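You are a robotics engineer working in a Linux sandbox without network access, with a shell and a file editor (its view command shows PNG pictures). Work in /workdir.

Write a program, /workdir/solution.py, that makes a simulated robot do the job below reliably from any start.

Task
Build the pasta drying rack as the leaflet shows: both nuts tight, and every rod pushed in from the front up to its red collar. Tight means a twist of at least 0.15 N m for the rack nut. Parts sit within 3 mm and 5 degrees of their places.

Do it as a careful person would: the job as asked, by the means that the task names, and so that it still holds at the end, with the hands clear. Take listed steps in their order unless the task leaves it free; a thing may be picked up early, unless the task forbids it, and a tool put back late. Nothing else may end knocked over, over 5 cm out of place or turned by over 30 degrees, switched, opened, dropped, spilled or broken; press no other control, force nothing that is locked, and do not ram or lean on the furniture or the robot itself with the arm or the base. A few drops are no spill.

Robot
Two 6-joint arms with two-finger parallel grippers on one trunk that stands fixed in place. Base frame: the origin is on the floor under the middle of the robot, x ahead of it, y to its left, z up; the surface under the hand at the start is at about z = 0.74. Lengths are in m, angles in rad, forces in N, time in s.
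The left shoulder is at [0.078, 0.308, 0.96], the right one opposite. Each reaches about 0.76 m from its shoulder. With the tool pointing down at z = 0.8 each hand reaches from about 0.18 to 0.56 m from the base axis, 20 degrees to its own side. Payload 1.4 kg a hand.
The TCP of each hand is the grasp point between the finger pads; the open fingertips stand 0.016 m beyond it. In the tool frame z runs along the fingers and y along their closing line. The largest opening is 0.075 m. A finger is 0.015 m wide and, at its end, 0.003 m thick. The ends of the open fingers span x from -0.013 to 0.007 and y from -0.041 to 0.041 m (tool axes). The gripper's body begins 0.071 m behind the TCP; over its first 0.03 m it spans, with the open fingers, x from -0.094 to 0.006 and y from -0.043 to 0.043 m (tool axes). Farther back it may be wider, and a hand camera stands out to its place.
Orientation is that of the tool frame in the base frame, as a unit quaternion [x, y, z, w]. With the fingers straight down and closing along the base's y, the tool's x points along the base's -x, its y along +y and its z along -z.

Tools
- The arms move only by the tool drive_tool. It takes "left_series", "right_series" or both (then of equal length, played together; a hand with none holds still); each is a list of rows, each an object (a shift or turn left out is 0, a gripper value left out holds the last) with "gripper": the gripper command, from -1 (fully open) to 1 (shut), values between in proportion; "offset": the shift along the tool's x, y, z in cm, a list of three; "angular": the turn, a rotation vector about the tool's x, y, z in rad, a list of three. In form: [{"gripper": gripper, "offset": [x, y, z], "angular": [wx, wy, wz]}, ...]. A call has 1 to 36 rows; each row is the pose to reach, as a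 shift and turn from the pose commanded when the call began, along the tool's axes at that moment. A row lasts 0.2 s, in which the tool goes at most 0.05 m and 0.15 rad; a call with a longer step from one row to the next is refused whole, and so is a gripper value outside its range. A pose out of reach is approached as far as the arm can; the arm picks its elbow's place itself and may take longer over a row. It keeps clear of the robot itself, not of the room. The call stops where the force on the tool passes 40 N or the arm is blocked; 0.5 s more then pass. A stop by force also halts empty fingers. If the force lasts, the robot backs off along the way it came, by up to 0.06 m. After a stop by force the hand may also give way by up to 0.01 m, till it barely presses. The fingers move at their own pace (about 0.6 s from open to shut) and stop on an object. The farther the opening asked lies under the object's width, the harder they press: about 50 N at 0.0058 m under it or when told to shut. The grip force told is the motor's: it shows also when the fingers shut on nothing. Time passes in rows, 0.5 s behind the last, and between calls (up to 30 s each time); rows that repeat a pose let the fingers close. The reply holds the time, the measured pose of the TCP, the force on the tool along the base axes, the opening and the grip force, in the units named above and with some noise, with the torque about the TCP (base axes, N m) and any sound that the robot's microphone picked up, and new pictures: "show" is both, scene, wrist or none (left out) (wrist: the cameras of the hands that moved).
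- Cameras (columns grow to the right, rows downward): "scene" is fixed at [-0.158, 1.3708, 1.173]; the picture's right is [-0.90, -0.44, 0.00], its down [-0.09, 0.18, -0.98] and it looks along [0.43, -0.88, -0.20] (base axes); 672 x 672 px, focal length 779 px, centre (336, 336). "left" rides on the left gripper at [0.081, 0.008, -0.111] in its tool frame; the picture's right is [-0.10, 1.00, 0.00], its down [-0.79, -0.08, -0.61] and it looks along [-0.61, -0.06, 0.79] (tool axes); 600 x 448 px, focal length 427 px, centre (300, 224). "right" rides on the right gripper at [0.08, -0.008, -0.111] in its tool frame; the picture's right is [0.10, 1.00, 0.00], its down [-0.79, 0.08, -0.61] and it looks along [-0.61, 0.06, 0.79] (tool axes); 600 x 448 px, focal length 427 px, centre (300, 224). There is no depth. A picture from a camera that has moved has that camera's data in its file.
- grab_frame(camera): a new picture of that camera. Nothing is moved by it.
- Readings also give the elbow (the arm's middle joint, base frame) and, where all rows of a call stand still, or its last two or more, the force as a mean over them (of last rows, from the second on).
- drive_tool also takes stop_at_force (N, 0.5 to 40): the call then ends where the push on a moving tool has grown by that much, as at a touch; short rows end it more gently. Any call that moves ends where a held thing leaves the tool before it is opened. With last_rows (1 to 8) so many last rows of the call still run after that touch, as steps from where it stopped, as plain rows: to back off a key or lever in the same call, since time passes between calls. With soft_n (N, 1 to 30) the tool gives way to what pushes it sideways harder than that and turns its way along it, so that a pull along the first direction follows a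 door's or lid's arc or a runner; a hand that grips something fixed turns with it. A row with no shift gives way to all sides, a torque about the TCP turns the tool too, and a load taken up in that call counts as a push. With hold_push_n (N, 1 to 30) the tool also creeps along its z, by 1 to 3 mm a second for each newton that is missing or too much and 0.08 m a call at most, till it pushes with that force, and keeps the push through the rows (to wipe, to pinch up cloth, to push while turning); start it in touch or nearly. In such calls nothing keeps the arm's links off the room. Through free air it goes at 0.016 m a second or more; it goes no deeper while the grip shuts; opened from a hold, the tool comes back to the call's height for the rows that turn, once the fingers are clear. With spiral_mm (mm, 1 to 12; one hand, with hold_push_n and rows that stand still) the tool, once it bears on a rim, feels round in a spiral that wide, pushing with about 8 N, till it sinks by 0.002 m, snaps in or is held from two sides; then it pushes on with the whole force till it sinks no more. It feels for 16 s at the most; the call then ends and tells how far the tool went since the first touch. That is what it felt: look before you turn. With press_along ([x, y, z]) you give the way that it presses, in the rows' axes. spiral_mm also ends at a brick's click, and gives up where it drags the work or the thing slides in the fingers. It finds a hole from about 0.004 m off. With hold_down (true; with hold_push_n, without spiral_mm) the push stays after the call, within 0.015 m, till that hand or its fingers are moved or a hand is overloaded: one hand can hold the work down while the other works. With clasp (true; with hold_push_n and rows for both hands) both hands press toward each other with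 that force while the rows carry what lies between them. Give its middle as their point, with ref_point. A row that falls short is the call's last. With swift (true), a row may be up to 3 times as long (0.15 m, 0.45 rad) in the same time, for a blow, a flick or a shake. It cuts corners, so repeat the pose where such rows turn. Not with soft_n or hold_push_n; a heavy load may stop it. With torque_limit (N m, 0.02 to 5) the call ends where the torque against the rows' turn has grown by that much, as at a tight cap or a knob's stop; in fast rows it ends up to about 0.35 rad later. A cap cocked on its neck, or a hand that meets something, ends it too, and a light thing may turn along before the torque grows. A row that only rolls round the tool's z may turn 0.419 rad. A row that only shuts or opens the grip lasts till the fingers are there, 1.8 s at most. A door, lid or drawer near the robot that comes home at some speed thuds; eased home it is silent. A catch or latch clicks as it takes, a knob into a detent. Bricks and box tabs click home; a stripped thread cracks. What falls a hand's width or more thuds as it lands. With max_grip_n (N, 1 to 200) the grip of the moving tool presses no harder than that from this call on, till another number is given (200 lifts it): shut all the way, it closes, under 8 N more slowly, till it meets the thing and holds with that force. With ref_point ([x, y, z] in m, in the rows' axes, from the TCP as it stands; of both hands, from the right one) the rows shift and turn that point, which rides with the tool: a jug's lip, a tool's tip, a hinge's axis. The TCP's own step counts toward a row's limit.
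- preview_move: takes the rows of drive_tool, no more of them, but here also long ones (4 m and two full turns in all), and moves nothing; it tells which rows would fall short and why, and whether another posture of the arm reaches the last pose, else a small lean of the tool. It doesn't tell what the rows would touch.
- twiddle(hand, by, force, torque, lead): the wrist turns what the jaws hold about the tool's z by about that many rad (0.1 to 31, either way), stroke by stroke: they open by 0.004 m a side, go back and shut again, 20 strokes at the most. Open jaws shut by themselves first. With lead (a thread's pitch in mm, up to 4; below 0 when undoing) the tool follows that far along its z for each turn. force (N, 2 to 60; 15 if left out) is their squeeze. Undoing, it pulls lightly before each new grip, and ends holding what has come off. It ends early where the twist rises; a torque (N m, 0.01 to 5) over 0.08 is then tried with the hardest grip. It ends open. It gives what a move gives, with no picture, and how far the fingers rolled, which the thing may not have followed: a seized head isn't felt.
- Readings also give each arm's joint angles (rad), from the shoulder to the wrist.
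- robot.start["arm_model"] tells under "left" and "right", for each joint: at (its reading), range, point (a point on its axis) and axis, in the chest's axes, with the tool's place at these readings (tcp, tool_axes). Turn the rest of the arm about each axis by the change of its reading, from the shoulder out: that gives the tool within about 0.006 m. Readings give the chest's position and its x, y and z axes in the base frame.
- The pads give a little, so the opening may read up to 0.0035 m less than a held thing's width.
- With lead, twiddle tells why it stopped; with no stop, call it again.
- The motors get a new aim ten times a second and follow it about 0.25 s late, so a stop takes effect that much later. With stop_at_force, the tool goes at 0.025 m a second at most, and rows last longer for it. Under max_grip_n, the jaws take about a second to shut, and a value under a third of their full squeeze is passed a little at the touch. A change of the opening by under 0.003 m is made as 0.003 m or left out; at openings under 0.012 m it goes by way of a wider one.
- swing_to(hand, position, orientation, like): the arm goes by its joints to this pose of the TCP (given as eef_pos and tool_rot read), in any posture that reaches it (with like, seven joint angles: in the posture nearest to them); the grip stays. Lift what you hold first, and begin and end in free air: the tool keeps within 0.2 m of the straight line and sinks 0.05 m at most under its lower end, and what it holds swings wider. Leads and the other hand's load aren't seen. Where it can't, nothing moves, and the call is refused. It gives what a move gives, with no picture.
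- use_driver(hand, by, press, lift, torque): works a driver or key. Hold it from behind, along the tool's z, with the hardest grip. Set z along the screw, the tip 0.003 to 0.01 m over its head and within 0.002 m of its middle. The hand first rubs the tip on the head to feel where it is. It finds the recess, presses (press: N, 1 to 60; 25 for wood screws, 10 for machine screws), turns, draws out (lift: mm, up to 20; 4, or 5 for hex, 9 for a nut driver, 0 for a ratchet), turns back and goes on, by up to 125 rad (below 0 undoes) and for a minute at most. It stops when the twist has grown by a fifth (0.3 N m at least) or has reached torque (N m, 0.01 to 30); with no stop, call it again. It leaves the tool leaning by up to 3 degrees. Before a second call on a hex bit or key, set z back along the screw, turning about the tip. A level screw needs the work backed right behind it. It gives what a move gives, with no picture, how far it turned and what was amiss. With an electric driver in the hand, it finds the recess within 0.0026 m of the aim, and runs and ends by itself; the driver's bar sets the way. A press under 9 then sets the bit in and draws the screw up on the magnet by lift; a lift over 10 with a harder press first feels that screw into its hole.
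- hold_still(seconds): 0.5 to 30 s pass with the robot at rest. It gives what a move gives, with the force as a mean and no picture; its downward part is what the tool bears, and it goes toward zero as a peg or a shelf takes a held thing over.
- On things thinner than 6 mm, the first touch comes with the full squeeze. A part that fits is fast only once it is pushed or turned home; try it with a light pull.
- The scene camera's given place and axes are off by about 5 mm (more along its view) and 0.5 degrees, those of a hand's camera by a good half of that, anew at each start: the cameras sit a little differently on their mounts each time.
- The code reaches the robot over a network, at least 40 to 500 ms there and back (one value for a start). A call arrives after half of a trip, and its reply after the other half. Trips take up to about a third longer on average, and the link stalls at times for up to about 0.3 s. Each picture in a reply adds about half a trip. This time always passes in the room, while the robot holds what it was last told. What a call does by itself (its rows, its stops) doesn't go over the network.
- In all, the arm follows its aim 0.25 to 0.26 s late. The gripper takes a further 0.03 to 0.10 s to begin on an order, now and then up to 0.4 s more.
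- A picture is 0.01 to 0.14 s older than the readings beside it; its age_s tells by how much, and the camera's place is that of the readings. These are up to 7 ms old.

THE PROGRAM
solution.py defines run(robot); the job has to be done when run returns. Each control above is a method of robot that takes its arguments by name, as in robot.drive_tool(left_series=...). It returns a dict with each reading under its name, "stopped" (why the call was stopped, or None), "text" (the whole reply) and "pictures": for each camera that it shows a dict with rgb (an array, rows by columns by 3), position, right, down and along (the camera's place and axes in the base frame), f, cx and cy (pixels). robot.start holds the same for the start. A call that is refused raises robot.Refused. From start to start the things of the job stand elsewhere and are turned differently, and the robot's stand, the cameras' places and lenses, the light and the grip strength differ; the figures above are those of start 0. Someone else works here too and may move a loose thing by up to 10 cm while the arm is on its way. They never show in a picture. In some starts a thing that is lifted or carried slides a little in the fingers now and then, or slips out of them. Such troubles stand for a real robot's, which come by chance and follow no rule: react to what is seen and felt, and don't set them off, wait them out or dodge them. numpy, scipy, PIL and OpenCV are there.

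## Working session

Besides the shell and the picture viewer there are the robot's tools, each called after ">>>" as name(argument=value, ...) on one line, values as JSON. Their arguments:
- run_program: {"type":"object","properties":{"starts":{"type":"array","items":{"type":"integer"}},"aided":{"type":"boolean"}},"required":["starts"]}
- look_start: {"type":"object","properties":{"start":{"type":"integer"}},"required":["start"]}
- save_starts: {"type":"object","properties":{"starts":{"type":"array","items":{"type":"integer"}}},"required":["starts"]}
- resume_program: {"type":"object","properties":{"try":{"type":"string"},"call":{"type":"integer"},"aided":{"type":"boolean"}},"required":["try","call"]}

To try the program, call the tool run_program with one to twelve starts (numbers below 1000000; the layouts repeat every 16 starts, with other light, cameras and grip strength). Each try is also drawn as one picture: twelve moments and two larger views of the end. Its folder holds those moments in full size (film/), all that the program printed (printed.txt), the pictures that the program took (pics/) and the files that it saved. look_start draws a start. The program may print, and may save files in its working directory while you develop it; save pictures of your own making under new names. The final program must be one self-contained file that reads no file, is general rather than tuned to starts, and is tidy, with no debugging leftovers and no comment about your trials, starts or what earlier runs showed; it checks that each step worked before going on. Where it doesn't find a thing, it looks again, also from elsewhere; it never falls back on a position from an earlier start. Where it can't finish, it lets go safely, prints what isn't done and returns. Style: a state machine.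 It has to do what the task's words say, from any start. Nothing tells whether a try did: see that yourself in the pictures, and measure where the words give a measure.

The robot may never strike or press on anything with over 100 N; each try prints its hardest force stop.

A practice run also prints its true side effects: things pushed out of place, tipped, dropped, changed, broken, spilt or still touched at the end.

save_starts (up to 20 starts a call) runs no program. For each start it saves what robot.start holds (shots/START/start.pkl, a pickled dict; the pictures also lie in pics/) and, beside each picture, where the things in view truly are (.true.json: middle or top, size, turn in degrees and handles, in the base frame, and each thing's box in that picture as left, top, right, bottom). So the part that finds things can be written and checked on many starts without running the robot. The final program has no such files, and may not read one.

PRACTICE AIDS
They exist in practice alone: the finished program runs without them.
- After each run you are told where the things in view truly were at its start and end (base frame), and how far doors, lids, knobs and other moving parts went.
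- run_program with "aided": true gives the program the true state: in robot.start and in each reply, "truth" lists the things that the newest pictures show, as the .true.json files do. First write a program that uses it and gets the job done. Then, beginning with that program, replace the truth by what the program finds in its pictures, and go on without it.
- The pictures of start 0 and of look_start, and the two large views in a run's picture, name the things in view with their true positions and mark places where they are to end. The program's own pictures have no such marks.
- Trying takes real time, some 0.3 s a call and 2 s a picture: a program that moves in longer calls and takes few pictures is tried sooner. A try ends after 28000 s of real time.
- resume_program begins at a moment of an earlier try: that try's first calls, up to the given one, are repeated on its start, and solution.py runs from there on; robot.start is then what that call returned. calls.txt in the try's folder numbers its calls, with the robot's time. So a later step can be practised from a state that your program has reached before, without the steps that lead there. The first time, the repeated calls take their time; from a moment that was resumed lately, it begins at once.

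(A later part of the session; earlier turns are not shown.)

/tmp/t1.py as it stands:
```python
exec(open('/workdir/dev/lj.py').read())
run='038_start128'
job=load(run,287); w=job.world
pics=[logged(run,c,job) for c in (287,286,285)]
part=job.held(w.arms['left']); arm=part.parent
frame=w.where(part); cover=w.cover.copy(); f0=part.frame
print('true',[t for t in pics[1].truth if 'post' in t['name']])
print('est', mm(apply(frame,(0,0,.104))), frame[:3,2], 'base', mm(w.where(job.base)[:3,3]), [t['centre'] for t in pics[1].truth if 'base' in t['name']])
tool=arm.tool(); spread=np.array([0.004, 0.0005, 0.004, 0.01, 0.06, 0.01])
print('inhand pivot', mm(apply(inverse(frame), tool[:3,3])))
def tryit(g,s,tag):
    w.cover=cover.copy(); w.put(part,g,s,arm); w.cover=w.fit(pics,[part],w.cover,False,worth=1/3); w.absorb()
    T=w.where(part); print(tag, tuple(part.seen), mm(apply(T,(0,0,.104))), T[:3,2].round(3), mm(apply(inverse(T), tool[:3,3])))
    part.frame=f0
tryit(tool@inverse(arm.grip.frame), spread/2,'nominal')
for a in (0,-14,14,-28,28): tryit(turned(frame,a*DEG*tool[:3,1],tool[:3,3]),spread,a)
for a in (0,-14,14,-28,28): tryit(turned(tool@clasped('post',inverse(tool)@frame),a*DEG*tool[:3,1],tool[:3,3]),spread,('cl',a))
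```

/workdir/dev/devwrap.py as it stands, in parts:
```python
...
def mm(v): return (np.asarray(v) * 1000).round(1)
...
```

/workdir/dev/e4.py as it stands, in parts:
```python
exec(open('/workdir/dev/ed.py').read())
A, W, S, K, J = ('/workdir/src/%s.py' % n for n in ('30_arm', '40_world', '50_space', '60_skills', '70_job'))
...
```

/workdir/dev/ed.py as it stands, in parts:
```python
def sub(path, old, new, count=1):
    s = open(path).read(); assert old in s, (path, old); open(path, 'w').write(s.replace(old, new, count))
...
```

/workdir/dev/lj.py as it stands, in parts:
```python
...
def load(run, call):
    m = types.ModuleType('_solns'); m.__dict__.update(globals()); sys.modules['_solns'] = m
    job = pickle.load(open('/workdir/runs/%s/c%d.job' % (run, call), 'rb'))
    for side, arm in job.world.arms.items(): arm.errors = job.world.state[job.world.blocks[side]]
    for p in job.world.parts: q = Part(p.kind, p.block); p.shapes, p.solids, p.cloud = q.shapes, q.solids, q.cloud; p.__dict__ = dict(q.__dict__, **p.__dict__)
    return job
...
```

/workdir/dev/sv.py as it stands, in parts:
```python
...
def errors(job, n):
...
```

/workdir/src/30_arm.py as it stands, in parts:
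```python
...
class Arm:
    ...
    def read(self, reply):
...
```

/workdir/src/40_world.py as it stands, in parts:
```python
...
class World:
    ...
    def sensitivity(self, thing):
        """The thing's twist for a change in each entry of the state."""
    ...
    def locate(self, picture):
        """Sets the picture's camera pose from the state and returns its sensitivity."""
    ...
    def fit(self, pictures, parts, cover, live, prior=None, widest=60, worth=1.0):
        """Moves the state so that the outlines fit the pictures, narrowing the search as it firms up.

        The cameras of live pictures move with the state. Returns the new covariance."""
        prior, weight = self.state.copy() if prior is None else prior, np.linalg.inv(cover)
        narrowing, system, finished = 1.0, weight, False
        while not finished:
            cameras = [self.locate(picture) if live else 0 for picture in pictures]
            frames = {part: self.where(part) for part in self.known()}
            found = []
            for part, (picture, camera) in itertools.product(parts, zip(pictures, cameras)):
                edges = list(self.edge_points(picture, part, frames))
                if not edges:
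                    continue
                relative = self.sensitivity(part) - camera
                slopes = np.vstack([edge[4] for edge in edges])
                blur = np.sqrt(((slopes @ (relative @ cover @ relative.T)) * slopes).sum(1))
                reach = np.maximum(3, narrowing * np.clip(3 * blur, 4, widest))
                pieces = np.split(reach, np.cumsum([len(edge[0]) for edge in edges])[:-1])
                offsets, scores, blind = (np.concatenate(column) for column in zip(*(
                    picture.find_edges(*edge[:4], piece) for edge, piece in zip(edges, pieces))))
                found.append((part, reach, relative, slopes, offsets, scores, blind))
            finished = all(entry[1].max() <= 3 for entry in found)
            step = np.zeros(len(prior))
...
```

```bash
cd /workdir; cat > /tmp/t2.py <<'E'
exec(open('/workdir/dev/lj.py').read())
import glob,re,os
for run in sys.argv[1:]:
    calls=sorted(int(os.path.basename(f)[1:-4]) for f in glob.glob('runs/%s/c*.job'%run))
    out=[]; first=None
    for c in calls[1:]:
        try: job=load(run,c)
        except Exception as e: print(e); continue
        m=(job.arms[0].errors[:2]+job.arms[1].errors[:2])/2
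        out.append('%d:%s'%(c,mm(m).round().astype(int).tolist()))
    print(run,' '.join(out))
E
python3 /tmp/t2.py 038_start128 038_start129 038_start133 $(ls runs | grep ^036) 2>&1 | sed 's/, /,/g'
```

```text
038_start128 39:[4,-1] 241:[4,-1] 247:[4,-1] 272:[-51,11] 287:[-53,13] 301:[-54,15] 315:[-56,16] 329:[-57,17]
038_start129 39:[2,0] 59:[6,2] 65:[4,4] 100:[4,3] 156:[-14,13] 166:[-16,14] 210:[-22,13] 224:[-22,13] 370:[-22,12] 376:[-22,12] 409:[-22,13] 446:[-22,12] 450:[-22,12] 459:[-22,13] 470:[-22,13] 476:[-22,13] 480:[-22,13] 484:[-22,13] 495:[-22,13] 505:[-22,13] 511:[-22,13] 514:[-22,13] 518:[-22,13] 529:[-22,13]
038_start133 39:[-1,-1] 55:[1,-1] 106:[1,-1] 153:[2,-1] 169:[2,-1] 173:[2,-1] 182:[2,-1] 317:[1,-3] 323:[1,-3] 445:[0,-5] 451:[0,-5] 573:[-1,-5] 579:[-1,-5] 712:[-3,-6] 718:[-3,-5] 847:[-3,-6] 853:[-3,-6]
036_start112 39:[3,-1] 83:[3,-1] 122:[3,-1] 187:[2,-1] 231:[-1,6] 350:[-1,6] 390:[0,5] 485:[0,5] 553:[0,5] 625:[0,5] 694:[0,5] 754:[-1,5] 818:[-1,5] 869:[-1,5] 929:[-2,9] 994:[-2,9] 1046:[-2,9]
036_start113 39:[3,0] 95:[3,0] 148:[3,0] 226:[2,6] 291:[2,6] 409:[2,6] 485:[1,7] 601:[1,7] 660:[1,7] 720:[1,7] 785:[1,7] 843:[0,10] 893:[0,10] 944:[0,10] 996:[0,10] 1060:[0,11] 1109:[0,11]
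036_start114 39:[5,0] 77:[5,0] 119:[5,0] 198:[18,1] 285:[13,-2] 403:[13,-2] 448:[14,-5] 562:[14,-5] 624:[14,-5] 674:[13,-5] 728:[13,-5] 795:[15,-2] 845:[15,-2] 917:[16,-2] 967:[16,-2] 1020:[17,-1] 1073:[16,0]
036_start115 39:[4,0] 81:[5,0] 125:[2,-3] 187:[2,-3] 237:[7,1] 352:[7,1] 406:[10,4] 525:[10,4] 583:[9,4] 640:[8,4] 701:[8,4] 776:[7,4] 831:[6,4] 894:[-1,0] 943:[-2,0] 999:[-3,0] 1056:[-3,0]
036_start116 39:[6,-1] 80:[7,-1] 127:[7,-2] 193:[7,-1] 236:[4,6] 358:[4,6] 399:[8,6] 517:[8,6] 569:[8,6] 619:[7,6] 678:[7,6] 726:[6,6] 775:[6,6] 831:[5,6] 889:[2,6] 942:[2,6] 995:[2,6]
036_start117 39:[3,0] 58:[6,-1] 105:[6,-1] 152:[7,-1] 219:[16,-3] 284:[21,-2] 397:[21,-2] 434:[23,-1] 549:[23,-1] 605:[22,-1] 650:[22,-1] 705:[22,-1] 771:[21,-1] 821:[21,-1] 880:[18,0] 935:[18,0] 993:[18,0] 1044:[19,0]
036_start118 39:[4,0] 83:[5,0] 123:[5,0] 194:[5,0] 243:[-19,-5] 356:[-19,-5] 397:[-17,-10] 488:[-18,-10] 537:[-18,-10] 586:[-19,-10] 646:[-20,-10] 695:[-21,-9] 761:[-22,-9] 840:[-34,-12] 896:[-35,-11] 948:[-33,-11] 1002:[-34,-10] 1017:[-33,-10] 1033:[-33,-10]
036_start119 39:[6,-1] 83:[6,-1] 123:[6,-1] 186:[6,-1] 227:[-1,0] 347:[-1,1] 409:[0,-4] 538:[0,-4] 596:[0,-4] 644:[0,-4] 700:[-1,-4] 750:[-1,-4] 804:[-1,-4] 871:[-6,-9] 937:[-10,-15] 988:[-10,-15] 1038:[-10,-15]
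036_start120 39:[4,-1] 79:[4,-2] 157:[4,-2] 224:[3,-6] 264:[-6,-9] 383:[-6,-9] 426:[-8,-10] 540:[-8,-11] 597:[-7,-11] 653:[-7,-11] 720:[-7,-7] 778:[-7,-7] 835:[-7,-8] 905:[-7,-8] 961:[-7,-8] 1022:[-7,-8] 1075:[-7,-7]
036_start124 39:[6,-1] 58:[6,-2] 100:[6,-2] 116:[11,-6] 123:[12,-12] 172:[13,-12] 239:[13,-12] 278:[12,-10] 393:[12,-11] 396:[12,-10] 401:[12,-10] 413:[12,-10] 470:[12,-11] 586:[12,-11] 650:[12,-11] 708:[12,-11] 761:[12,-11] 816:[12,-10] 879:[12,-10] 891:[12,-10] 899:[12,-11] 982:[12,-9] 1038:[12,-9] 1086:[12,-9] 1143:[12,-8]
036_start126 39:[-2,-2] 58:[-3,-2] 105:[-3,-2] 150:[-3,-2] 220:[-6,-3] 319:[-4,-2] 440:[-4,-1] 483:[-3,-2] 652:[-3,-2] 707:[-3,-2] 770:[-3,-2] 819:[-3,-2] 878:[-2,-3] 936:[-2,-3] 996:[-2,-3] 1063:[-2,-3] 1131:[-2,-3] 1200:[-3,-2]
036_start127 39:[5,0] 54:[5,1] 59:[5,1] 68:[4,1] 111:[5,1] 179:[6,1] 248:[5,1] 251:[5,1] 257:[5,1] 266:[5,1] 302:[5,1] 416:[5,1] 456:[7,-1] 572:[7,-1] 635:[7,-1] 690:[7,-1] 741:[7,-1] 797:[7,-1] 848:[7,-1] 911:[7,-1] 976:[7,0] 1029:[7,0] 1083:[7,0]
```

```bash
cd /workdir; rm -rf dev/src_ctx8; cp -r src dev/src_ctx8; cat dev/ed.py; cat dev/off.py | head -30; python3 - <<'E'
exec(open('/workdir/dev/ed.py').read())
sub('src/40_world.py','''            cameras = [self.locate(picture) if live else 0 for picture in pictures]
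''','''            cameras = [self.locate(picture) if live else None for picture in pictures]
''')
sub('src/40_world.py','''                relative = self.sensitivity(part) - camera
''','''                relative = self.sensitivity(part) - (camera if live else self.sensitivity(part.parent))
''')
sub('src/40_world.py','''        The cameras of live pictures move with the state. Returns the new covariance."""''','''        The cameras of live pictures move with the state; other pictures tell of the parts alone.
        Returns the new covariance."""''')
E
python3 /tmp/t1.py 2>&1 | tail -14
```

```text
def sub(path, old, new, count=1):
    s = open(path).read(); assert old in s, (path, old); open(path, 'w').write(s.replace(old, new, count))
def between(path, a, b, new):
    s = open(path).read(); i = s.index(a); j = s.index(b, i) if b else len(s); open(path, 'w').write(s[:i] + new + s[j:])
"""offline helpers: exec the sources, build a Job with true part poses for a saved start"""
import glob, json, pickle, sys
for f in sorted(glob.glob('/workdir/src/*.py')): exec(compile(open(f).read(), f, 'exec'))
np.set_printoptions(precision=4, suppress=True, linewidth=170)
def dbg(*a): pass
def mm(v): return (np.asarray(v) * 1000).round(1)
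def dg(v): return np.degrees(v).round(1)
class Fake:
    def __init__(s, n): s.start = pickle.load(open('/workdir/shots/%d/start.pkl' % n, 'rb'))
def truth(n):
    out = []
    for c in ('scene', 'left', 'right'):
        for t in json.load(open('/workdir/shots/%d/pics/000_%s.true.json' % (n, c)))['things']:
            if not any(u['name'] == t['name'] and u['centre'] == t['centre'] for u in out): out.append(t)
    return out
def true_job(n):
    job = Job(Fake(n)); w = job.world; z = np.zeros(6)
    for t in truth(n):
        c, yaw = t['centre'], t['yaw'] * DEG
        k = {'rack base': 'base', 'rack beam': 'beam', 'rack post': 'post', 'rack nut': 'nut', 'drying rod': 'rod', 'post rest': 'rest'}.get(t['name'])
        if not k: continue
        p = next(p for p in w.all(k) if p.frame is None)
        if k in ('base', 'beam', 'rest'): yaw = np.pi / 2 + wrap(yaw - np.pi / 2, np.pi)
        if k == 'rod': yaw = wrap(yaw + np.pi / 2, np.pi)
        w.put(p, flat(c[0], c[1], {'post': 0.766, 'nut': 0.74}.get(k, c[2]), yaw), z)
    return job
true [{'name': 'rack post', 'centre': [0.427, 0.162, 0.891], 'size': [0.026, 0.026, 0.244], 'yaw': 0.0, 'tilt': 6, 'foot_top_z': [0.769, 1.014]}, {'name': 'rack post', 'centre': [0.567, -0.005, 0.87], 'size': [0.026, 0.026, 0.244], 'yaw': -69.0, 'tilt': 0, 'foot_top_z': [0.748, 0.992]}, {'name': 'post rest', 'centre': [0.534, 0.079, 0.753], 'size': [0.26, 0.056, 0.026], 'yaw': -69.0, 'tilt': 0, 'foot_top_z': [0.74, 0.766]}]
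est [406.1 168.8 894.7] [ 0.1126 -0.0054  0.9936] base [330.6  -2.8 754. ] [[0.381, -0.014, 0.754]]
inhand pivot [-22.1   5.  182. ]
nominal (14, 119, 196) [396.4 174.1 908.8] [-0.053 -0.009  0.999] [  0.1  -0.  170. ]
0 (65, 130, 214) [394.6 170.3 890.5] [ 0.237 -0.017  0.971] [-21.6   4.6 185.4]
-14 (10, 136, 197) [429.2 168.4 902.6] [-0.163 -0.001  0.987] [-24.    5.  181.1]
14 (61, 134, 218) [395.9 169.9 890.7] [ 0.255 -0.015  0.967] [-24.3   4.8 184.4]
-28 (9, 122, 189) [438.2 168.1 907.9] [-0.326  0.003  0.945] [-21.    5.  181.9]
28 (16, 161, 207) [368.8 169.5 896.7] [ 0.549 -0.012  0.836] [-22.6   5.  182.5]
('cl', 0) (60, 137, 213) [391.1 174.6 893.5] [ 0.228 -0.016  0.974] [-16.7  -0.2 183.5]
('cl', -14) (24, 166, 209) [426.4 175.5 900.2] [-0.153 -0.022  0.988] [-21.5  -0.7 182.8]
('cl', 14) (42, 137, 211) [392.  174.6 893.1] [ 0.289 -0.017  0.957] [-22.6  -0.2 182.5]
('cl', -28) (8, 110, 174) [438.9 173.3 908.3] [-0.334 -0.004  0.942] [-21.1  -0.  182. ]
('cl', 28) (18, 158, 199) [367.1 174.5 897.5] [ 0.565 -0.017  0.825] [-22.2   0.  182.4]
```

```bash
cd /workdir; grep -v "^   feed\|^aim\|^admit" runs/038_start133/dbg.txt | awk '/===== BEAM/{f=1} f' | head -110 | cut -c1-190
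```

```text
===== BEAM call 153 t 297.8
hand-over options 38 4 151 [3.68, 2.88, 3.21, 6.08]
hand-over options 37 5 151 [7.4, 4.22, 3.16, 2.64, 3.42]
hand-over options 16 4 151 [5.48, 6.52, 5.68, 5.11]
hand-over options 14 8 52 [2.79, 2.58, 3.32, 3.18, 2.65, 2.52, 2.54, 2.84]
pick beam right cost 0.52 [-65.   0.   8.] 15.0
  pic 29 c159 right jump [-0.1 -0.  -0. ] [-0.    0.03  0.02] 0.1s base:4/4/4 beam:74/74/81
confirm beam (74, 74, 81)
  pic 30 c161 right jump [-0. -0. -0.] [-0.    0.01  0.  ] 0.1s base:2/2/2 beam:52/52/66
confirm beam (52, 52, 66)
grasp beam right width 29.9 miss [-2.4 -1.1 -0.4]
  pic 31 c165 right jump [-0.3 -0.3 -0.2] [-0.15  0.09  0.02] 0.2s base:16/16/16 beam:32/32/35
      held beam est-true [ 0.3 -0.8 -0.4] true [0.242, 0.119, 0.782] -100.0 1 inhand [-57.9  -0.3  26.1] [-0.04  0.89 -0.19]
#### DROP beam [291.4  86.5 873.8] call 166
!!!!! SETBACK BEAM the beam slipped out of the right hand call 169
===== RECOVER call 169 t 362.3
  pic 32 c173 scene jump [-0.  0. -0.] [-0. -0. -0.] 0.2s base:51/55/56 rest:84/84/84 post:50/51/60,90/92/95 nut:7/28/28,20/25/25
===== SEARCH call 173 t 371.7
  pic 33 c174 scene jump [-0.  0. -0.] [-0. -0. -0.] 0.2s base:51/55/56 rest:84/84/84 post:50/51/60,89/91/95 nut:7/28/28,20/25/25
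watch left off 0.0 rise 65 0
  pic 34 c176 left jump [-0.2  0.2  0.1] [ 0.1   0.06 -0.08] 0.1s base:15/15/15 rest:3/3/3 post:7/7/7 nut:11/12/13
sticks [(0.59, [287.4, 84.6, 777.0], [0.27, 0.96, 0.06]), (0.34, [267.7, 52.8, 798.7], [-0.19, -0.95, -0.24])]
watch left off 0.0 rise 50 0
  pic 35 c178 left jump [-0. -0. -0.] [-0.05  0.03 -0.  ] 0.1s base:29/29/29 nut:23/27/27
watch left off 0.0 rise 50 0
  pic 36 c180 left jump [-0.1  0.3 -0. ] [ 0.04  0.12 -0.07] 0.1s base:38/38/38 rest:49/49/49 post:8/8/13
watch left off 0.0 rise 65 0
  pic 37 c182 left jump [ 0. -0.  0.] [-0.   -0.04 -0.04] 0.1s base:24/24/24 rest:7/7/7 post:19/19/20
sticks [(0.98, [289.5, 82.5, 775.5], [0.28, 0.96, 0.05]), (0.96, [286.2, 73.0, 775.7], [-0.26, -0.96, -0.1]), (0.94, [283.7, 70.5, 775.8], [-0.24, -0.96, -0.11])]
found beam [291.4  86.4 768.7] [0.27 0.96 0.06]
===== BEAM call 182 t 393.2
pick beam right cost 0.67 [0. 0. 0.] 90.0
  pic 38 c186 right jump [ 3.1 -0.4 -0.2] [0.04 0.03 0.07] 0.4s base:21/22/23 beam:29/43/89 rest:23/23/23 post:33/34/40
confirm beam (29, 43, 89)
  pic 39 c188 right jump [ 0.2 -0.2 -0. ] [-0.    0.01 -0.08] 0.4s base:18/18/18 beam:35/49/94 rest:16/16/17 post:26/27/33
confirm beam (35, 49, 94)
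grasp beam right width 29.9 miss [ 4.   1.3 -0.2]
  pic 40 c195 right jump [-0.2 -0.4 -0.2] [-0.08  0.05 -0.01] 0.4s base:24/24/24 beam:35/47/72 rest:14/14/14 post:1/1/8 nut:6/6/6
      held beam est-true [-2.1 -3.3  1.7] true [0.281, 0.088, 0.803] -106.0 5 inhand [-5.5  0.2 -2.6] [ 0.44 -2.2   0.94]
  pic 41 c196 scene jump [-0. -0. -0.] [-0. -0. -0.] 0.3s base:46/49/50 beam:47/54/90 rest:84/84/84 post:27/28/40,90/92/95 nut:1/12/12,20/25/25
      held beam est-true [-1.8 -4.2  2.3] true [0.281, 0.089, 0.803] -106.0 5 inhand [-5.9 -0.1 -2.9] [ 0.22 -1.77  0.83]
  pic 42 c197 left jump [-0.4 -0.3  0. ] [-0.03  0.01  0.01] 0.1s base:10/10/10 rest:5/5/5 post:78/78/78
      held beam est-true [-1.8 -4.4  2.3] true [0.281, 0.089, 0.803] -106.0 5 inhand [-6.  -0.1 -2.9] [ 0.22 -1.77  0.83]
recovered beam [1.6 5.3 0.6] [0.05 0.05 0.  ] (91, 103, 164) from (82, 101, 162)
  pic 43 c199 right jump [-0.   0.2  0.2] [ 0.25 -0.06  0.05] 0.3s base:13/13/13 beam:48/56/68 post:15/15/18
      held beam est-true [-4.5  1.   2.2] true [0.386, 0.14, 1.024] -92.0 92 inhand [-10.   -1.   -1.7] [-0.01 -1.71  0.56]
  pic 44 c200 scene jump [ 0.4 -0.7 -0. ] [ 0.   -0.   -0.03] 0.2s base:43/54/56 beam:4/16/23 rest:84/84/84 post:48/49/60,90/92/95 nut:25/28/28,20/25/25
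      held beam est-true [-4.4  2.8  2.2] true [0.386, 0.14, 1.024] -92.0 92 inhand [-11.5  -1.   -0.9] [-0.1  -1.43  0.49]
  pic 45 c201 right jump [-0.1  0.1 -0. ] [-0.02 -0.   -0.03] 0.3s base:13/13/13 beam:58/63/63 post:15/15/19
      held beam est-true [-5.1  2.4  2.5] true [0.386, 0.14, 1.024] -92.0 92 inhand [-11.6  -1.4  -1.7] [-0.27 -1.09  0.37]
  pic 46 c202 left jump [ 0.1  0.2 -0. ] [ 0.   -0.01  0.02] 0.1s base:10/10/10 rest:5/5/5 post:78/78/78
      held beam est-true [-5.1  2.4  2.5] true [0.386, 0.14, 1.024] -92.0 92 inhand [-11.5  -1.4  -1.8] [-0.27 -1.09  0.37]
doubts [2.9 2.9]
watch left off 0.0 rise 10 0
  pic 47 c204 left jump [ 0.3  1.2 -0.1] [-0.03  0.03  0.01] 0.4s beam:18/41/61 post:14/15/15
      held beam est-true [-5.5 -0.2  2.3] true [0.387, 0.14, 1.024] -92.0 92 inhand [-9.1 -1.4 -3.1] [-0.28 -1.06  0.38]
  pic 48 c205 left jump [ 0. -0.  0.] [-0.01 -0.   -0.  ] 0.4s beam:19/41/61 post:14/15/15
      held beam est-true [-5.5 -0.2  2.2] true [0.387, 0.14, 1.024] -92.0 92 inhand [-9.  -1.3 -3.1] [-0.24 -1.08  0.41]
  pic 49 c206 scene jump [-0.   0.1  0.1] [0. 0. 0.] 0.4s base:42/54/56 beam:16/17/23 rest:84/84/84 post:73/74/85,88/89/95 nut:25/28/28,20/25/25
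      held beam est-true [-6.8 -1.1  2.1] true [0.387, 0.14, 1.024] -92.0 92 inhand [-8.9 -1.2 -4.7] [-0.28 -2.64  0.36]
  pic 50 c207 right jump [ 0.  -0.1 -0. ] [-0.03 -0.    0.  ] 0.3s base:13/13/13 beam:40/56/56 post:15/15/18
      held beam est-true [-6.8 -0.8  2.3] true [0.387, 0.14, 1.024] -92.0 92 inhand [-9.2 -1.3 -4.4] [-0.29 -1.87  0.35]
recovered beam [0.9 0.7 0. ] [-0.   -0.02 -0.87] (91, 124, 148) from (75, 114, 140)
doubts [3.8 4.1]
watch left off -8.33 rise 10 0
  pic 51 c209 left jump [ 0.1  0.1 -0. ] [ 0.04 -0.02  0.01] 0.4s beam:10/37/58 post:16/16/16
      held beam est-true [-4.9  0.2  1.7] true [0.387, 0.14, 1.024] -92.0 92 inhand [-9.3 -1.5 -3.3] [-0.26 -1.13  0.54]
  pic 52 c210 left jump [-1.6 -0.5  1.2] [-0.32  0.1   0.43] 0.4s beam:20/45/64 post:16/16/16
      held beam est-true [-6.3  0.   1.3] true [0.387, 0.14, 1.024] -92.0 92 inhand [-9.8 -1.2 -4.5] [-0.44 -2.84  0.1 ]
  pic 53 c211 scene jump [-0.4 -0.3 -0.1] [-0.   -0.    0.01] 0.4s base:44/54/56 beam:21/21/21 rest:84/84/84 post:72/73/84,88/90/95 nut:25/28/28,20/25/25
      held beam est-true [-4.9  1.   1.2] true [0.387, 0.14, 1.024] -92.0 92 inhand [-10.   -1.1  -2.9] [-0.48 -0.84 -0.02]
  pic 54 c212 right jump [ 0.2  0.4 -0.2] [ 0.02 -0.01  0.02] 0.3s base:13/13/13 beam:35/58/62 post:16/16/18
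      held beam est-true [-5.9 -0.3  1.5] true [0.387, 0.14, 1.024] -92.0 92 inhand [-9.4 -1.4 -4.1] [-0.52 -0.32  0.04]
doubts [2.7 2.7]
watch left off 44.17 rise 22 0
  pic 55 c214 left jump [ 0.1 -0.7  0.1] [-0.1  -0.06 -0.11] 0.3s base:43/43/43 beam:18/18/22 rest:53/53/53 post:59/60/72,29/29/29
      held beam est-true [-5.7  1.2  0.7] true [0.387, 0.14, 1.025] -92.0 92 inhand [-10.4  -1.4  -3.7] [-0.5  -0.4   0.02]
  pic 56 c221 left jump [-0. -0.  0.] [ 0.   -0.01 -0.  ] 0.2s base:43/43/43 beam:22/23/47 rest:53/53/53 post:47/49/61,29/29/29
      held beam est-true [-5.6  1.2  1.3] true [0.389, 0.14, 1.01] -91.0 91 inhand [-10.6  -1.4  -3.6] [-0.49 -0.44 -0.02]
line up beam 0.4
lowered beam [0. 0. 0.] left 35.5 1.5
  pic 57 c235 left jump [-0.  0. -0.] [-0.01  0.    0.  ] 0.3s base:43/43/43 beam:21/23/47 rest:52/52/52 post:49/50/62,29/29/29
      held beam est-true [-6.1  0.9  1.4] true [0.39, 0.141, 1.011] -91.0 91 inhand [-10.7  -1.4  -3.2] [-0.59 -0.19 -0.23]
line up beam 1.4
lowered beam [0. 0. 0.] left 35.9 0.6
  pic 58 c253 left jump [-0.1  0.   0. ] [-0.   -0.    0.01] 0.3s base:43/43/43 beam:23/25/48 rest:50/50/52 post:48/48/61,29/29/29
      held beam est-true [-5.6  1.8  1.9] true [0.391, 0.139, 1.01] -91.0 91 inhand [-10.6  -1.8  -3. ] [-0.57 -0.13 -0.17]
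line up beam 0.7
lowered beam [1.8 0.  0. ] left 36.0 1.8
  pic 59 c271 left jump [-0.   0.1  0. ] [0.02 0.   0.01] 0.3s base:43/43/43 beam:27/28/50 rest:50/50/52 post:46/49/61,29/29/29
      held beam est-true [-5.3  1.   2.1] true [0.387, 0.14, 1.01] -91.0 91 inhand [-10.7  -1.7  -2.9] [-0.5  -0.1  -0.23]
line up beam 0.6
lowered beam [-1.8 -0.  -0. ] left 35.9 1.0
  pic 60 c286 left jump [-0.1  0.1  0. ] [0.01 0.   0.02] 0.3s base:43/43/43 beam:26/27/50 rest:50/50/51 post:51/51/61,29/29/29
      held beam est-true [-5.7  1.2  2. ] true [0.389, 0.142, 1.01] -91.0 91 inhand [-10.9  -1.4  -3.1] [-0.38 -0.17 -0.39]
line up beam 0.5
lowered beam [0.  1.8 0. ] left 35.6 0.9
  pic 61 c306 left jump [-0.1  0.   0. ] [-0.   -0.    0.02] 0.4s base:43/43/43 beam:26/26/48 rest:51/51/51 post:50/51/62,29/29/29
      held beam est-true [-5.5  1.5  2. ] true [0.389, 0.138, 1.01] -91.0 90 inhand [-10.8  -1.6  -2.9] [-0.33 -0.21 -0.44]
line up beam 0.5
lowered beam [-0.  -1.8 -0. ] left 35.9 1.6
!!!!! SETBACK BEAM the beam does not go into its place call 317
===== RECOVER call 317 t 571.3
  pic 62 c322 right jump [ 0.1 -0.2  0. ] [-0.04 -0.01 -0.06] 0.4s base:16/16/16 beam:57/64/65 post:16/16/18
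      held beam est-true [-5.9  1.6  1.5] true [0.387, 0.141, 1.021] -93.0 91 inhand [-10.8  -1.4  -2.8] [-0.24 -0.38 -0.38]
  pic 63 c323 scene jump [-0.  0.  0.] [ 0.  0. -0.] 0.2s base:44/54/56 beam:20/23/26 rest:84/84/84 post:47/50/61,90/92/95 nut:25/28/28,20/25/25
      held beam est-true [-6.1  1.9  1.4] true [0.387, 0.141, 1.021] -93.0 91 inhand [-11.1  -1.4  -2.6] [-0.24 -0.39 -0.39]
===== BEAM call 323 t 578.8
  pic 64 c325 right jump [-0.1  0.4 -0.1] [0.02 0.02 0.12] 0.4s base:16/16/16 beam:63/67/67 post:16/16/19
      held beam est-true [-5.6  1.5  1.4] true [0.387, 0.142, 1.02] -91.0 90 inhand [-11.   -1.4  -2.3] [-0.23 -0.17 -0.33]
```

```bash
cd /workdir; grep -h "^grasp beam" runs/0[23]*/dbg.txt | awk '{print $5}' | sort -n | awk '{a[int($1*2+0.5)/2]++} END{for(k in a) print k, a[k]}' | sort -n | tr '\n' ';'; echo; grep -v "^   feed\|^aim\|^admit" runs/038_start129/dbg.txt | awk '/===== POST/{f=1} f' | grep -v "held post\|held beam" | head -150 | cut -c1-170 | awk 'NR<=105'
```

```text
23.5 11;24 52;30 67;
===== POST call 39 t 76.4
pick post left cost 0.00 [  0.   0. 170.] 35.0
  pic 1 c42 left jump [ 0.1 -0.5 -0.1] [ 0.02 -0.   -0.04] 0.2s post:43/45/45
confirm post (43, 45, 45)
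  pic 2 c44 left jump [ 0.  0. -0.] [ 0.03  0.01 -0.  ] 0.1s post:45/47/47
confirm post (45, 47, 47)
grasp post left width 25.5 miss [ 0.9  0.9 -0.3]
  pic 3 c51 left jump [-0. -0.  0.] [ 0. -0.  0.] 0.2s post:26/27/27
#### DROP post [405.5 276.2 807.5] call 52
  pic 4 c57 left jump [ 0.2 -0.  -0. ] [ 0.03 -0.09  0.08] 0.2s rest:25/25/25 post:83/84/84,23/27/27
  pic 5 c58 scene jump [-0.1  0.7  0.7] [0.01 0.04 0.01] 0.3s base:45/49/49 beam:70/70/70 rest:93/94/94 post:94/94/94,58/59/93 nut:25/28/28,20/25/25
  pic 6 c59 right jump [-0.6  0.3 -0.8] [ 0.05 -0.24 -0.02] 0.1s 
recovered post [ 0.4  0.  -8.7] [ 0.01 -0.03 -0.01] (92, 98, 124) from (81, 86, 120)
recovered post [  1.    0.  -20.5] [ 0.02 -0.11 -0.02] (115, 118, 128) from (92, 98, 124)
!!!!! SETBACK POST the post has shifted in the hand call 59
===== RECOVER call 59 t 135.2
  pic 7 c62 left jump [-0.2  0.   0. ] [-0.   -0.01  0.  ] 0.3s rest:24/24/24 post:84/85/85,3/15/30
  pic 8 c63 scene jump [-0.7  0.1  0.1] [ 0.   -0.01 -0.03] 0.6s base:45/49/49 beam:70/70/70 rest:93/94/94 post:93/94/94,88/90/101 nut:25/28/28,20/25/25
  pic 9 c64 right jump [-0.1  0.  -0. ] [-0.   -0.02 -0.  ] 0.1s 
recovered post [-0.8  3.9  0.3] [ 0.69  0.32 -0.16] (108, 115, 126) from (91, 105, 131)
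  pic 10 c65 scene jump [0.1 0.1 0.1] [0. 0. 0.] 0.4s base:45/49/49 beam:70/70/70 rest:93/94/94 post:90/92/94,85/88/101 nut:25/28/28,20/25/25
===== POST call 65 t 142.8
  pic 11 c67 left jump [ 0.  -0.4  0. ] [ 0.02 -0.   -0.01] 0.2s rest:27/27/27 post:91/92/92,27/27/27
  pic 12 c68 scene jump [-0.   0.2  0. ] [-0. -0. -0.] 0.3s base:43/47/49 beam:70/70/70 rest:93/94/94 post:92/93/94,84/89/101 nut:25/28/28,20/25/25
doubts [1.8]
watch right off -1.02 rise 10 0
  pic 13 c71 right jump [-1.4 -0.9 -0.4] [-0.01  0.04  0.05] 0.7s base:32/34/34 beam:4/13/15 rest:16/16/16 post:47/54/63 nut:25/25/29
doubts [1.3]
watch right off 55.58 rise 22 0.05
  pic 14 c73 right jump [-0.5 -0.3 -0.4] [-0.09  0.15  0.01] 0.3s base:55/57/57 beam:16/25/31 rest:39/39/39 post:51/57/65 nut:22/23/26
doubts [1.1]
watch right off -6.78 rise 10 0
  pic 15 c75 right jump [0.4 0.2 0.2] [ 0.04  0.07 -0.03] 0.4s base:35/36/36 beam:36/36/42 rest:10/10/10 post:40/45/63 nut:23/27/30
  pic 16 c83 right jump [-0.1  0.1 -0. ] [-0.01  0.03  0.03] 0.2s base:31/32/32 beam:36/37/42 rest:10/10/10 post:48/48/67 nut:22/27/30
line up post 1.0
lowered post [0. 0. 0.] left -0.2 8.0
  pic 17 c98 right jump [0.  0.1 0. ] [0.   0.   0.01] 0.3s base:30/30/30 beam:36/36/42 rest:10/10/10 post:48/48/55 nut:23/27/30
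  pic 18 c99 left jump [-0.1 -0.  -0. ] [-0.01  0.01 -0.  ] 0.2s rest:6/6/6 post:36/36/36
  pic 19 c100 scene jump [ 0. -0. -0.] [-0. -0. -0.] 0.2s base:37/39/40 beam:70/70/70 rest:94/94/94 post:83/84/86,85/87/94 nut:25/28/28,20/25/25
released post [(48, 48, 55), (36, 36, 36), (85, 87, 94)] [-0.1  0.   0.2] [-0.1  -0.18  0.18]
===== POST call 100 t 201.3
pick post left cost 0.00 [  0.   0. 170.] 35.0
  pic 20 c104 left jump [-0.2 -0.5  0.1] [-0.04 -0.05 -0.04] 0.1s post:41/41/41
confirm post (41, 41, 41)
  pic 21 c106 left jump [0.  0.  0.1] [-0.   -0.02  0.  ] 0.1s post:45/45/45
confirm post (45, 45, 45)
grasp post left width 25.5 miss [-0.1  0.7  1.3]
  pic 22 c112 left jump [-0.  0. -0.] [-0. -0. -0.] 0.1s post:27/27/27
#### DROP post [516.9  76.6 802.9] call 113
  pic 23 c118 left jump [-0.3 -0.6 -0. ] [-0.   -0.01 -0.07] 0.2s post:8/10/27
  pic 24 c119 scene jump [-0.   0.1  0. ] [ 0.   -0.01 -0.  ] 0.2s base:39/47/49 beam:70/70/70 rest:98/98/98 post:36/51/89,83/86/94 nut:25/28/28,20/25/25
doubts [5.7]
watch right off 41.93 rise 22 0.11
  pic 25 c122 right jump [-1.6  0.4 -0.3] [-0.12 -0.14  0.24] 0.3s base:49/65/65 beam:16/16/16 rest:38/38/38 post:45/45/76
doubts [1.9]
watch right off -2.17 rise 22 0.11
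  pic 26 c124 right jump [ 0.1 -0.6 -0.3] [-0.08  0.   -0.11] 0.1s base:48/67/67 rest:38/38/38 post:43/44/73
doubts [1.6]
watch right off 85.2 rise 22 0.11
  pic 27 c126 right jump [0.4 0.2 0.2] [ 0.11 -0.07  0.02] 0.1s base:47/65/65 beam:16/17/17 rest:38/38/38 post:44/44/75
  pic 28 c134 right jump [ 0.  -0.1 -0. ] [-0.01 -0.01 -0.  ] 0.1s base:48/69/69 beam:16/16/16 rest:38/38/38 post:10/34/77
  pic 29 c135 scene jump [-0.   0.1  0. ] [-0. -0.  0.] 0.2s base:40/48/49 beam:70/70/70 rest:98/98/98 post:23/50/89,84/85/94 nut:24/28/28,20/25/25
  pic 30 c136 left jump [ 1.1  1.8 -2.9] [ 0.69 -0.06 -0.27] 0.4s post:3/14/30
line up post 33.2
  pic 31 c144 right jump [0.  0.  0.1] [ 0.04 -0.02 -0.01] 0.2s base:45/57/57 rest:38/38/38 post:12/39/81
  pic 32 c145 scene jump [-0.  0. -0.] [-0. -0. -0.] 0.2s base:40/44/46 beam:70/70/70 rest:98/98/98 post:24/53/92,86/87/94 nut:17/20/20,20/25/25
  pic 33 c146 left jump [1.8 1.1 0.6] [-0.18 -0.23 -0.02] 0.4s post:3/17/30
line up post 3.8
  pic 34 c154 right jump [-0.1 -0.1 -0. ] [-0.01 -0.   -0.  ] 0.7s base:1/6/45 rest:28/37/37 post:11/53/83
  pic 35 c155 scene jump [ 0.  0. -0.] [-0. -0. -0.] 0.2s base:32/38/46 beam:70/70/70 rest:98/98/98 post:5/43/92,85/87/94 nut:13/15/15,20/25/25
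  pic 36 c156 left jump [ 5.2 10.   9.4] [-0.59 -0.7   0.1 ] 0.5s post:18/24/28
recovered post [  1.4 -18.4  -4.1] [-7.98 -0.41  0.22] (116, 139, 206) from (34, 120, 203)
line up post 2.6
!!!!! SETBACK POST the left arm finds no way to a pose call 156
===== RECOVER call 156 t 304.9
  pic 37 c163 left jump [1.  1.6 2.1] [-0.84  0.19  0.04] 0.7s post:17/25/33 nut:11/11/11
  pic 38 c164 scene jump [-0.1  0.   0. ] [ 0. -0.  0.] 0.2s base:37/43/46 beam:70/70/70 rest:98/98/98 post:49/64/93,83/86/94 nut:14/16/16,20/25/25
  pic 39 c165 right jump [ 0.1 -0.2  0.2] [-0.08 -0.   -0.1 ] 0.1s 
  pic 40 c166 scene jump [-0.  0.  0.] [ 0. -0. -0.] 0.2s base:37/43/46 beam:70/70/70 rest:98/98/98 post:49/64/93,83/86/94 nut:14/16/16,20/25/25
===== POST call 166 t 341.8
hand-over options 0 0 None []
hand-over options 37 8 11 [4.37, 5.87, 5.54, 4.78, 4.4, 4.37, 4.72, 2.53]
re-anchor [ 40.9 222.6 -73.7 214.4  94.7  37.1]
  pic 41 c170 left jump [-0.4  1.4 -0.5] [0.6 0.2 0.4] 0.4s base:0/20/20 beam:29/30/30 post:9/32/35 nut:24/26/26
  pic 42 c171 scene jump [-0. -0.  0.] [0. 0. 0.] 0.2s base:8/21/49 beam:70/70/70 rest:74/98/98 post:23/57/94,1/67/94 nut:14/16/16,20/25/25
  pic 43 c172 right jump [-0.  0.  0.] [-0.01  0.01 -0.01] 0.1s 
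recovered post [ -9.4 -29.9  -2.4] [-9.6   2.97 -1.98] (102, 117, 137) from (32, 89, 129)
  pic 44 c173 scene jump [-0.  0.  0.] [ 0.   -0.   -0.01] 0.2s base:7/19/49 beam:70/70/70 rest:74/98/98 post:69/74/94,2/71/94 nut:11/11/11,20/25/25
  pic 45 c176 right jump [-0.1  1.1  0.9] [ 0.04 -0.51  0.46] 0.3s post:30/43/56
confirm post (30, 43, 56)
  pic 46 c178 right jump [-0.4  0.1 -0.1] [-0.11  0.03 -0.04] 0.3s post:29/39/48
confirm post (29, 39, 48)
grasp post right width 25.5 miss [0.3 0.2 1.4]
  pic 47 c184 right jump [-0. -0. -0.] [ 0. -0. -0.] 0.2s post:20/23/23
  pic 48 c185 scene jump [-0.  0.  0.] [-0. -0. -0.] 0.2s base:9/48/49 beam:70/70/70 rest:78/98/98 post:53/68/95,2/69/94 nut:11/11/11,20/25/25
  pic 49 c186 left jump [ 0.3 -0.8  0.2] [-0.26 -0.07 -0.21] 0.3s base:0/2/2 beam:25/25/25 post:20/35/39 nut:23/25/25
recovered post [ 0.9 -0.6 -4.7] [ 0.66 -0.4  -0.12] (114, 129, 155) from (93, 126, 157)
hand-over options 6 8 41 [1.5, 2.01, 0.56, 0.5, 1.47, 1.3, 0.85, 4.54]
  pic 50 c189 right jump [0.2 0.  0.2] [ 0.03 -0.01  0.02] 0.6s base:2/29/38 beam:26/40/40 post:19/21/22,0/21/25 nut:26/27/29
  pic 51 c190 scene jump [-0. -0.  0.] [ 0. -0.  0.] 0.2s base:7/47/49 beam:70/70/70 rest:79/98/98 post:4/4/4,7/73/94 nut:9/10/10,20/25/25
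  pic 52 c193 left jump [1.  0.3 0.6] [-0.   -0.18  0.13] 0.2s post:27/36/40
confirm post (27, 36, 40)
  pic 53 c195 left jump [0.1 0.1 0. ] [ 0.01 -0.02  0.01] 0.1s post:25/38/40
confirm post (25, 38, 40)
grasp post left width 25.5 miss [-0.5  0.1  0.6]
```

```bash
cd /workdir; for r in runs/02[5-9]_* runs/03[0-7]_*; do if ! grep -q "#### DROP" $r/dbg.txt 2>/dev/null; then grep -H "^recovered \|SETBACK" $r/dbg.txt 2>/dev/null | sed 's/runs.//; s/.dbg.txt//' | cut -c1-150; fi; done | head -90
```

```text
025_start64:!!!!! SETBACK SURVEY the left arm finds no way to a pose call 9
025_start65:!!!!! SETBACK SURVEY the left arm finds no way to a pose call 9
025_start66:!!!!! SETBACK SURVEY the left arm finds no way to a pose call 9
025_start67:!!!!! SETBACK SURVEY the left arm finds no way to a pose call 9
025_start68:!!!!! SETBACK SURVEY the left arm finds no way to a pose call 9
025_start69:!!!!! SETBACK SURVEY the left arm finds no way to a pose call 9
025_start70:!!!!! SETBACK SURVEY the left arm finds no way to a pose call 9
025_start71:!!!!! SETBACK SURVEY the left arm finds no way to a pose call 9
025_start72:!!!!! SETBACK SURVEY the left arm finds no way to a pose call 9
025_start73:!!!!! SETBACK SURVEY the left arm finds no way to a pose call 9
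027_start74:recovered post [-0.1 -1.4 -1.9] [-0.11  0.87 -0.13] (21, 23, 33) from (17, 25, 35)
027_start74:recovered post [ 0.3 -1.7  5.1] [-0.14  0.78 -0.13] (31, 37, 48) from (21, 23, 33)
027_start74:recovered post [ 3.6 -1.2 -4. ] [-0.15 -1.16 -0.1 ] (33, 38, 48) from (10, 23, 64)
027_start74:recovered post [ 0.  -0.3  5.6] [-0.05  0.43  0.02] (46, 51, 66) from (36, 45, 54)
027_start74:recovered post [ 0.2 -0.4 -2.9] [-0.06 -0.11 -0.08] (44, 45, 52) from (39, 42, 52)
027_start74:recovered rod [ 1.1 -0.6 -3.9] [-0.1   5.23 -0.22] (37, 44, 45) from (10, 25, 36)
027_start74:recovered rod [-1.   0.6 -9.2] [-0.13  8.57  0.5 ] (41, 43, 45) from (37, 44, 45)
027_start74:!!!!! SETBACK ROD the rod has shifted in the hand call 770
027_start75:!!!!! SETBACK POST the post cannot be lined up call 123
027_start75:recovered nut [-1.8 -1.  -0.5] [-5.81  9.8  -0.18] (14, 14, 19) from (7, 13, 16)
027_start75:!!!!! SETBACK NUT the nut has shifted in the hand call 233
027_start76:!!!!! SETBACK NUT the nut is out of reach call 343
027_start76:!!!!! SETBACK NUT the nut is out of reach call 346
027_start76:!!!!! SETBACK NUT the nut is out of reach call 349
027_start76:!!!!! SETBACK NUT the nut is out of reach call 352
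027_start76:!!!!! SETBACK NUT the nut is out of reach call 355
027_start76:!!!!! SETBACK NUT the nut is out of reach call 358
027_start76:!!!!! SETBACK NUT the nut is out of reach call 361
027_start77:recovered post [-1.8  2.  -0.8] [0.07 0.57 0.1 ] (46, 56, 66) from (11, 22, 66)
027_start78:!!!!! SETBACK POST the post does not go into its place call 241
027_start79:!!!!! SETBACK POST the post does not go into its place call 149
027_start79:recovered nut [ 1.6  1.4 -1.3] [-1.42  1.73  0.06] (14, 15, 19) from (7, 13, 16)
027_start80:recovered post [ 3.9  0.2 -0.6] [-0.   -1.46  0.03] (47, 51, 70) from (8, 18, 70)
027_start80:recovered post [ 2.5 -0.1 -0.2] [-0.02 -1.08  0.01] (43, 50, 70) from (10, 25, 70)
027_start81:!!!!! SETBACK NUT the nut is out of reach call 182
027_start81:!!!!! SETBACK NUT the nut is out of reach call 185
027_start81:!!!!! SETBACK NUT the nut is out of reach call 188
027_start81:!!!!! SETBACK NUT the nut is out of reach call 191
027_start81:!!!!! SETBACK NUT the nut is out of reach call 194
027_start81:!!!!! SETBACK NUT the nut is out of reach call 197
027_start81:!!!!! SETBACK NUT the nut is out of reach call 200
027_start82:recovered post [0.9 3.2 5.3] [ 0.84 -0.03  0.02] (52, 58, 71) from (44, 48, 59)
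027_start82:!!!!! SETBACK POST the post does not go into its place call 174
027_start82:recovered post [-0.3  0.6 -3.7] [ 0.28  0.08 -0.01] (22, 23, 23) from (17, 20, 23)
027_start82:!!!!! SETBACK BEAM the left arm finds no way to a pose call 201
027_start82:!!!!! SETBACK BEAM the left arm finds no way to a pose call 204
027_start82:!!!!! SETBACK BEAM the left arm finds no way to a pose call 207
027_start82:!!!!! SETBACK BEAM the left arm finds no way to a pose call 210
027_start82:!!!!! SETBACK BEAM the left arm finds no way to a pose call 213
027_start82:!!!!! SETBACK NUT the nut cannot be lined up call 507
027_start82:!!!!! SETBACK TIGHTEN the right hand lost the nut call 607
027_start82:recovered rod [ 3.2 -0.2  1.4] [ 0.04 -0.51 -0.13] (31, 32, 32) from (18, 23, 25)
027_start82:recovered rod [-0.8 16.5  0. ] [ 0.   -0.    1.18] (74, 80, 80) from (0, 56, 56)
027_start82:!!!!! SETBACK ROD the rod cannot be lined up call 968
027_start82:!!!!! SETBACK ROD the rod catches in its hole call 1148
027_start83:recovered post [ 0.5  3.7 -0.2] [ 0.96 -0.    0.04] (65, 68, 78) from (6, 34, 78)
027_start87:!!!!! SETBACK NUT the left arm was stopped: a pose was out of reach call 297
027_start87:!!!!! SETBACK NUT the left arm was stopped: a pose was out of reach call 303
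027_start87:!!!!! SETBACK NUT the left arm was stopped: a pose was out of reach call 310
027_start87:!!!!! SETBACK NUT the nut cannot be lined up call 470
027_start87:!!!!! SETBACK NUT the nut cannot be lined up call 627
027_start87:!!!!! SETBACK NUT the nut does not go into its place call 773
027_start87:!!!!! SETBACK NUT the nut cannot be lined up call 840
030_start103:recovered beam [-0.6 -2.3  0.4] [-0.44  0.15  0.09] (24, 26, 30) from (17, 21, 36)
030_start103:recovered beam [ 1.   6.6 -0.1] [ 0.1  -0.03  1.18] (34, 40, 44) from (35, 46, 49)
030_start103:!!!!! SETBACK BEAM the beam does not go into its place call 321
030_start103:recovered beam [-0.7 -4.8  0. ] [-0.02  0.01  0.05] (22, 26, 31) from (19, 25, 29)
030_start103:recovered nut [-0.  -2.2  2.8] [ 0.44 -0.08  0.04] (14, 15, 15) from (9, 16, 16)
030_start103:recovered rod [-15.7   3.1  -0.1] [0.01 0.03 0.  ] (30, 40, 53) from (32, 51, 64)
030_start103:!!!!! SETBACK PRESS neither arm reaches a rod that stands out call 1105
030_start103:!!!!! SETBACK PRESS neither arm reaches a rod that stands out call 1110
030_start103:!!!!! SETBACK PRESS neither arm reaches a rod that stands out call 1113
030_start103:!!!!! SETBACK PRESS neither arm reaches a rod that stands out call 1116
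030_start103:!!!!! SETBACK PRESS neither arm reaches a rod that stands out call 1119
030_start103:!!!!! SETBACK PRESS neither arm reaches a rod that stands out call 1122
030_start103:!!!!! SETBACK PRESS neither arm reaches a rod that stands out call 1125
030_start92:!!!!! SETBACK NUT the nut is not where it was call 218
030_start92:!!!!! SETBACK NUT there is no room to lay the nut down call 244
030_start92:!!!!! SETBACK NUT there is no room to lay the nut down call 248
030_start92:!!!!! SETBACK NUT there is no room to lay the nut down call 252
030_start92:!!!!! SETBACK NUT there is no room to lay the nut down call 256
030_start92:!!!!! SETBACK NUT there is no room to lay the nut down call 260
030_start92:!!!!! SETBACK NUT there is no room to lay the nut down call 264
030_start97:recovered nut [-0.   2.1  1.7] [-0.82 -0.06  0.02] (13, 15, 18) from (9, 15, 18)
030_start97:recovered nut [ 0.9  3.8 -1. ] [13.63 -2.96 -0.03] (13, 15, 15) from (9, 14, 17)
030_start97:recovered nut [-0.3 -0.7  1.8] [-11.05   6.17  -0.04] (12, 12, 14) from (10, 14, 16)
030_start98:recovered nut [ 0.3  1.2 -0.9] [ 0.1  -0.06  0.02] (11, 13, 16) from (9, 14, 17)
030_start98:!!!!! SETBACK PRESS neither arm reaches a rod that stands out call 794
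030_start98:!!!!! SETBACK PRESS neither arm reaches a rod that stands out call 799
030_start98:!!!!! SETBACK PRESS neither arm reaches a rod that stands out call 802
```

```bash
cd /workdir; grep -v "^   feed\|^aim\|^admit" runs/038_start135/dbg.txt | grep -B14 -A8 "stopped=[^N]" | cut -c1-200 | head -80; grep "DROP\|SETBACK\|=====" runs/038_start135/dbg.txt
```

```text
  pic 30 c136 scene jump [-0.   0.1  0. ] [ 0. -0. -0.] 0.2s base:55/60/61 beam:117/128/128 rest:98/98/98 post:85/87/95,2/2/34 nut:13/14/14,22/26/26
      held post est-true [-0.2 -2.8 28.2] true [0.355, -0.223, 0.89] -10.0 2 inhand [ 96.5   0.1 137.4] [ 0.06 -0.12 -0.02]
doubts [6.1]
watch left off -2.61 rise 22 0.05
  pic 31 c138 left jump [-0.   0.2 -0.2] [0.08 0.08 0.02] 0.3s base:42/56/56 rest:4/4/4 post:0/12/60 nut:17/17/18
      held post est-true [ 0.2 -2.5 27.7] true [0.355, -0.224, 0.89] -10.0 2 inhand [ 96.4   0.1 137.5] [ 0.07 -0.19 -0.02]
doubts [5.]
watch left off 3.29 rise 35 0.11
  pic 32 c140 left jump [-0.4  0.1 -0. ] [ 0.08  0.06 -0.09] 0.4s base:55/61/62 beam:27/27/27 rest:34/34/34 post:41/43/66 nut:8/8/8
      held post est-true [ 0.8 -2.2 27.5] true [0.354, -0.224, 0.89] -10.0 2 inhand [ 98.4   0.1 136.3] [-0.16  1.16 -0.46]
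doubts [1.5]
watch left off 15.65 rise 22 0.05
  pic 33 c143 left jump [ 0.7  1.5 -0. ] [0.13 0.07 0.26] 0.2s base:59/77/78 post:4/6/40 nut:24/25/28
      held post est-true [-0.2 -2.2 27.7] true [0.354, -0.224, 0.89] -10.0 2 inhand [ 98.2   0.8 136.2] [-0.36  1.12 -0.35]
   [call 148 drive_tool t=325.4] stopped=stopped in row 2 (right hand): the force on the tool passed its limit at 40 N (the readings are from after the stop); the commanded pose is now the measured on
  pic 34 c151 left jump [-0.   0.1 -0.1] [ 0.03  0.04 -0.01] 0.1s base:61/74/74 post:24/28/62 nut:25/26/28
      held post est-true [-0.3  0.6 21.7] true [0.353, -0.222, 0.89] -11.0 1 inhand [ 98.2   1.1 136.4] [-0.44  1.11 -0.31]
line up post 28.0
   [call 157 drive_tool t=335.6] stopped=stopped in row 2 (right hand): the force on the tool passed its limit at 44 N (the readings are from after the stop); the commanded pose is now the measured on
  pic 35 c159 left jump [-0. -0. -0.] [ 0.01  0.02 -0.02] 0.1s base:58/75/75 post:12/28/61 nut:25/26/28
      held post est-true [-0.3  0.2 25.3] true [0.353, -0.218, 0.89] -11.0 2 inhand [ 98.2   1.3 136.4] [-0.52  1.11 -0.34]
  pic 36 c160 scene jump [ 0.  0. -0.] [-0. -0. -0.] 0.2s base:56/61/62 beam:115/128/128 rest:92/92/98 post:83/88/95,1/10/29 nut:27/30/30,22/26/26
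      held post est-true [-0.4  0.1 25.2] true [0.353, -0.218, 0.89] -11.0 2 inhand [ 98.2   1.3 136.4] [-0.52  1.12 -0.34]
  pic 37 c161 right jump [0.3 0.7 1.3] [ 0.48 -0.26  0.06] 0.4s base:44/45/45 beam:29/29/29 rest:21/21/26 post:14/22/27 nut:21/25/25
      held post est-true [-0.7  1.7 28.2] true [0.353, -0.218, 0.89] -11.0 2 inhand [ 98.2   1.4 136.4] [-0.55  1.09 -0.3 ]
recovered post [ -3.1  -6.3 -26.5] [-2.07  1.56 -0.18] (123, 126, 145) from (27, 60, 117)
line up post 27.9
===== SURVEY call 0 t 0.0
===== SHIFT call 39 t 73.6
===== POST call 39 t 73.6
#### DROP post [353.9 166.9 842.6] call 52
!!!!! SETBACK POST the post slipped out of the left hand call 55
===== RECOVER call 55 t 136.9
===== SEARCH call 59 t 145.1
===== POST call 68 t 167.1
===== POST call 115 t 248.4
#### DROP post [ 530.9 -158.   810.7] call 128
===== BEAM call 196 t 378.2
#### DROP beam [ 309.2  114.1 1125.3] call 229
!!!!! SETBACK BEAM the beam slipped out of the left hand call 232
===== RECOVER call 232 t 471.4
===== SEARCH call 236 t 478.7
===== BEAM call 249 t 526.3
```

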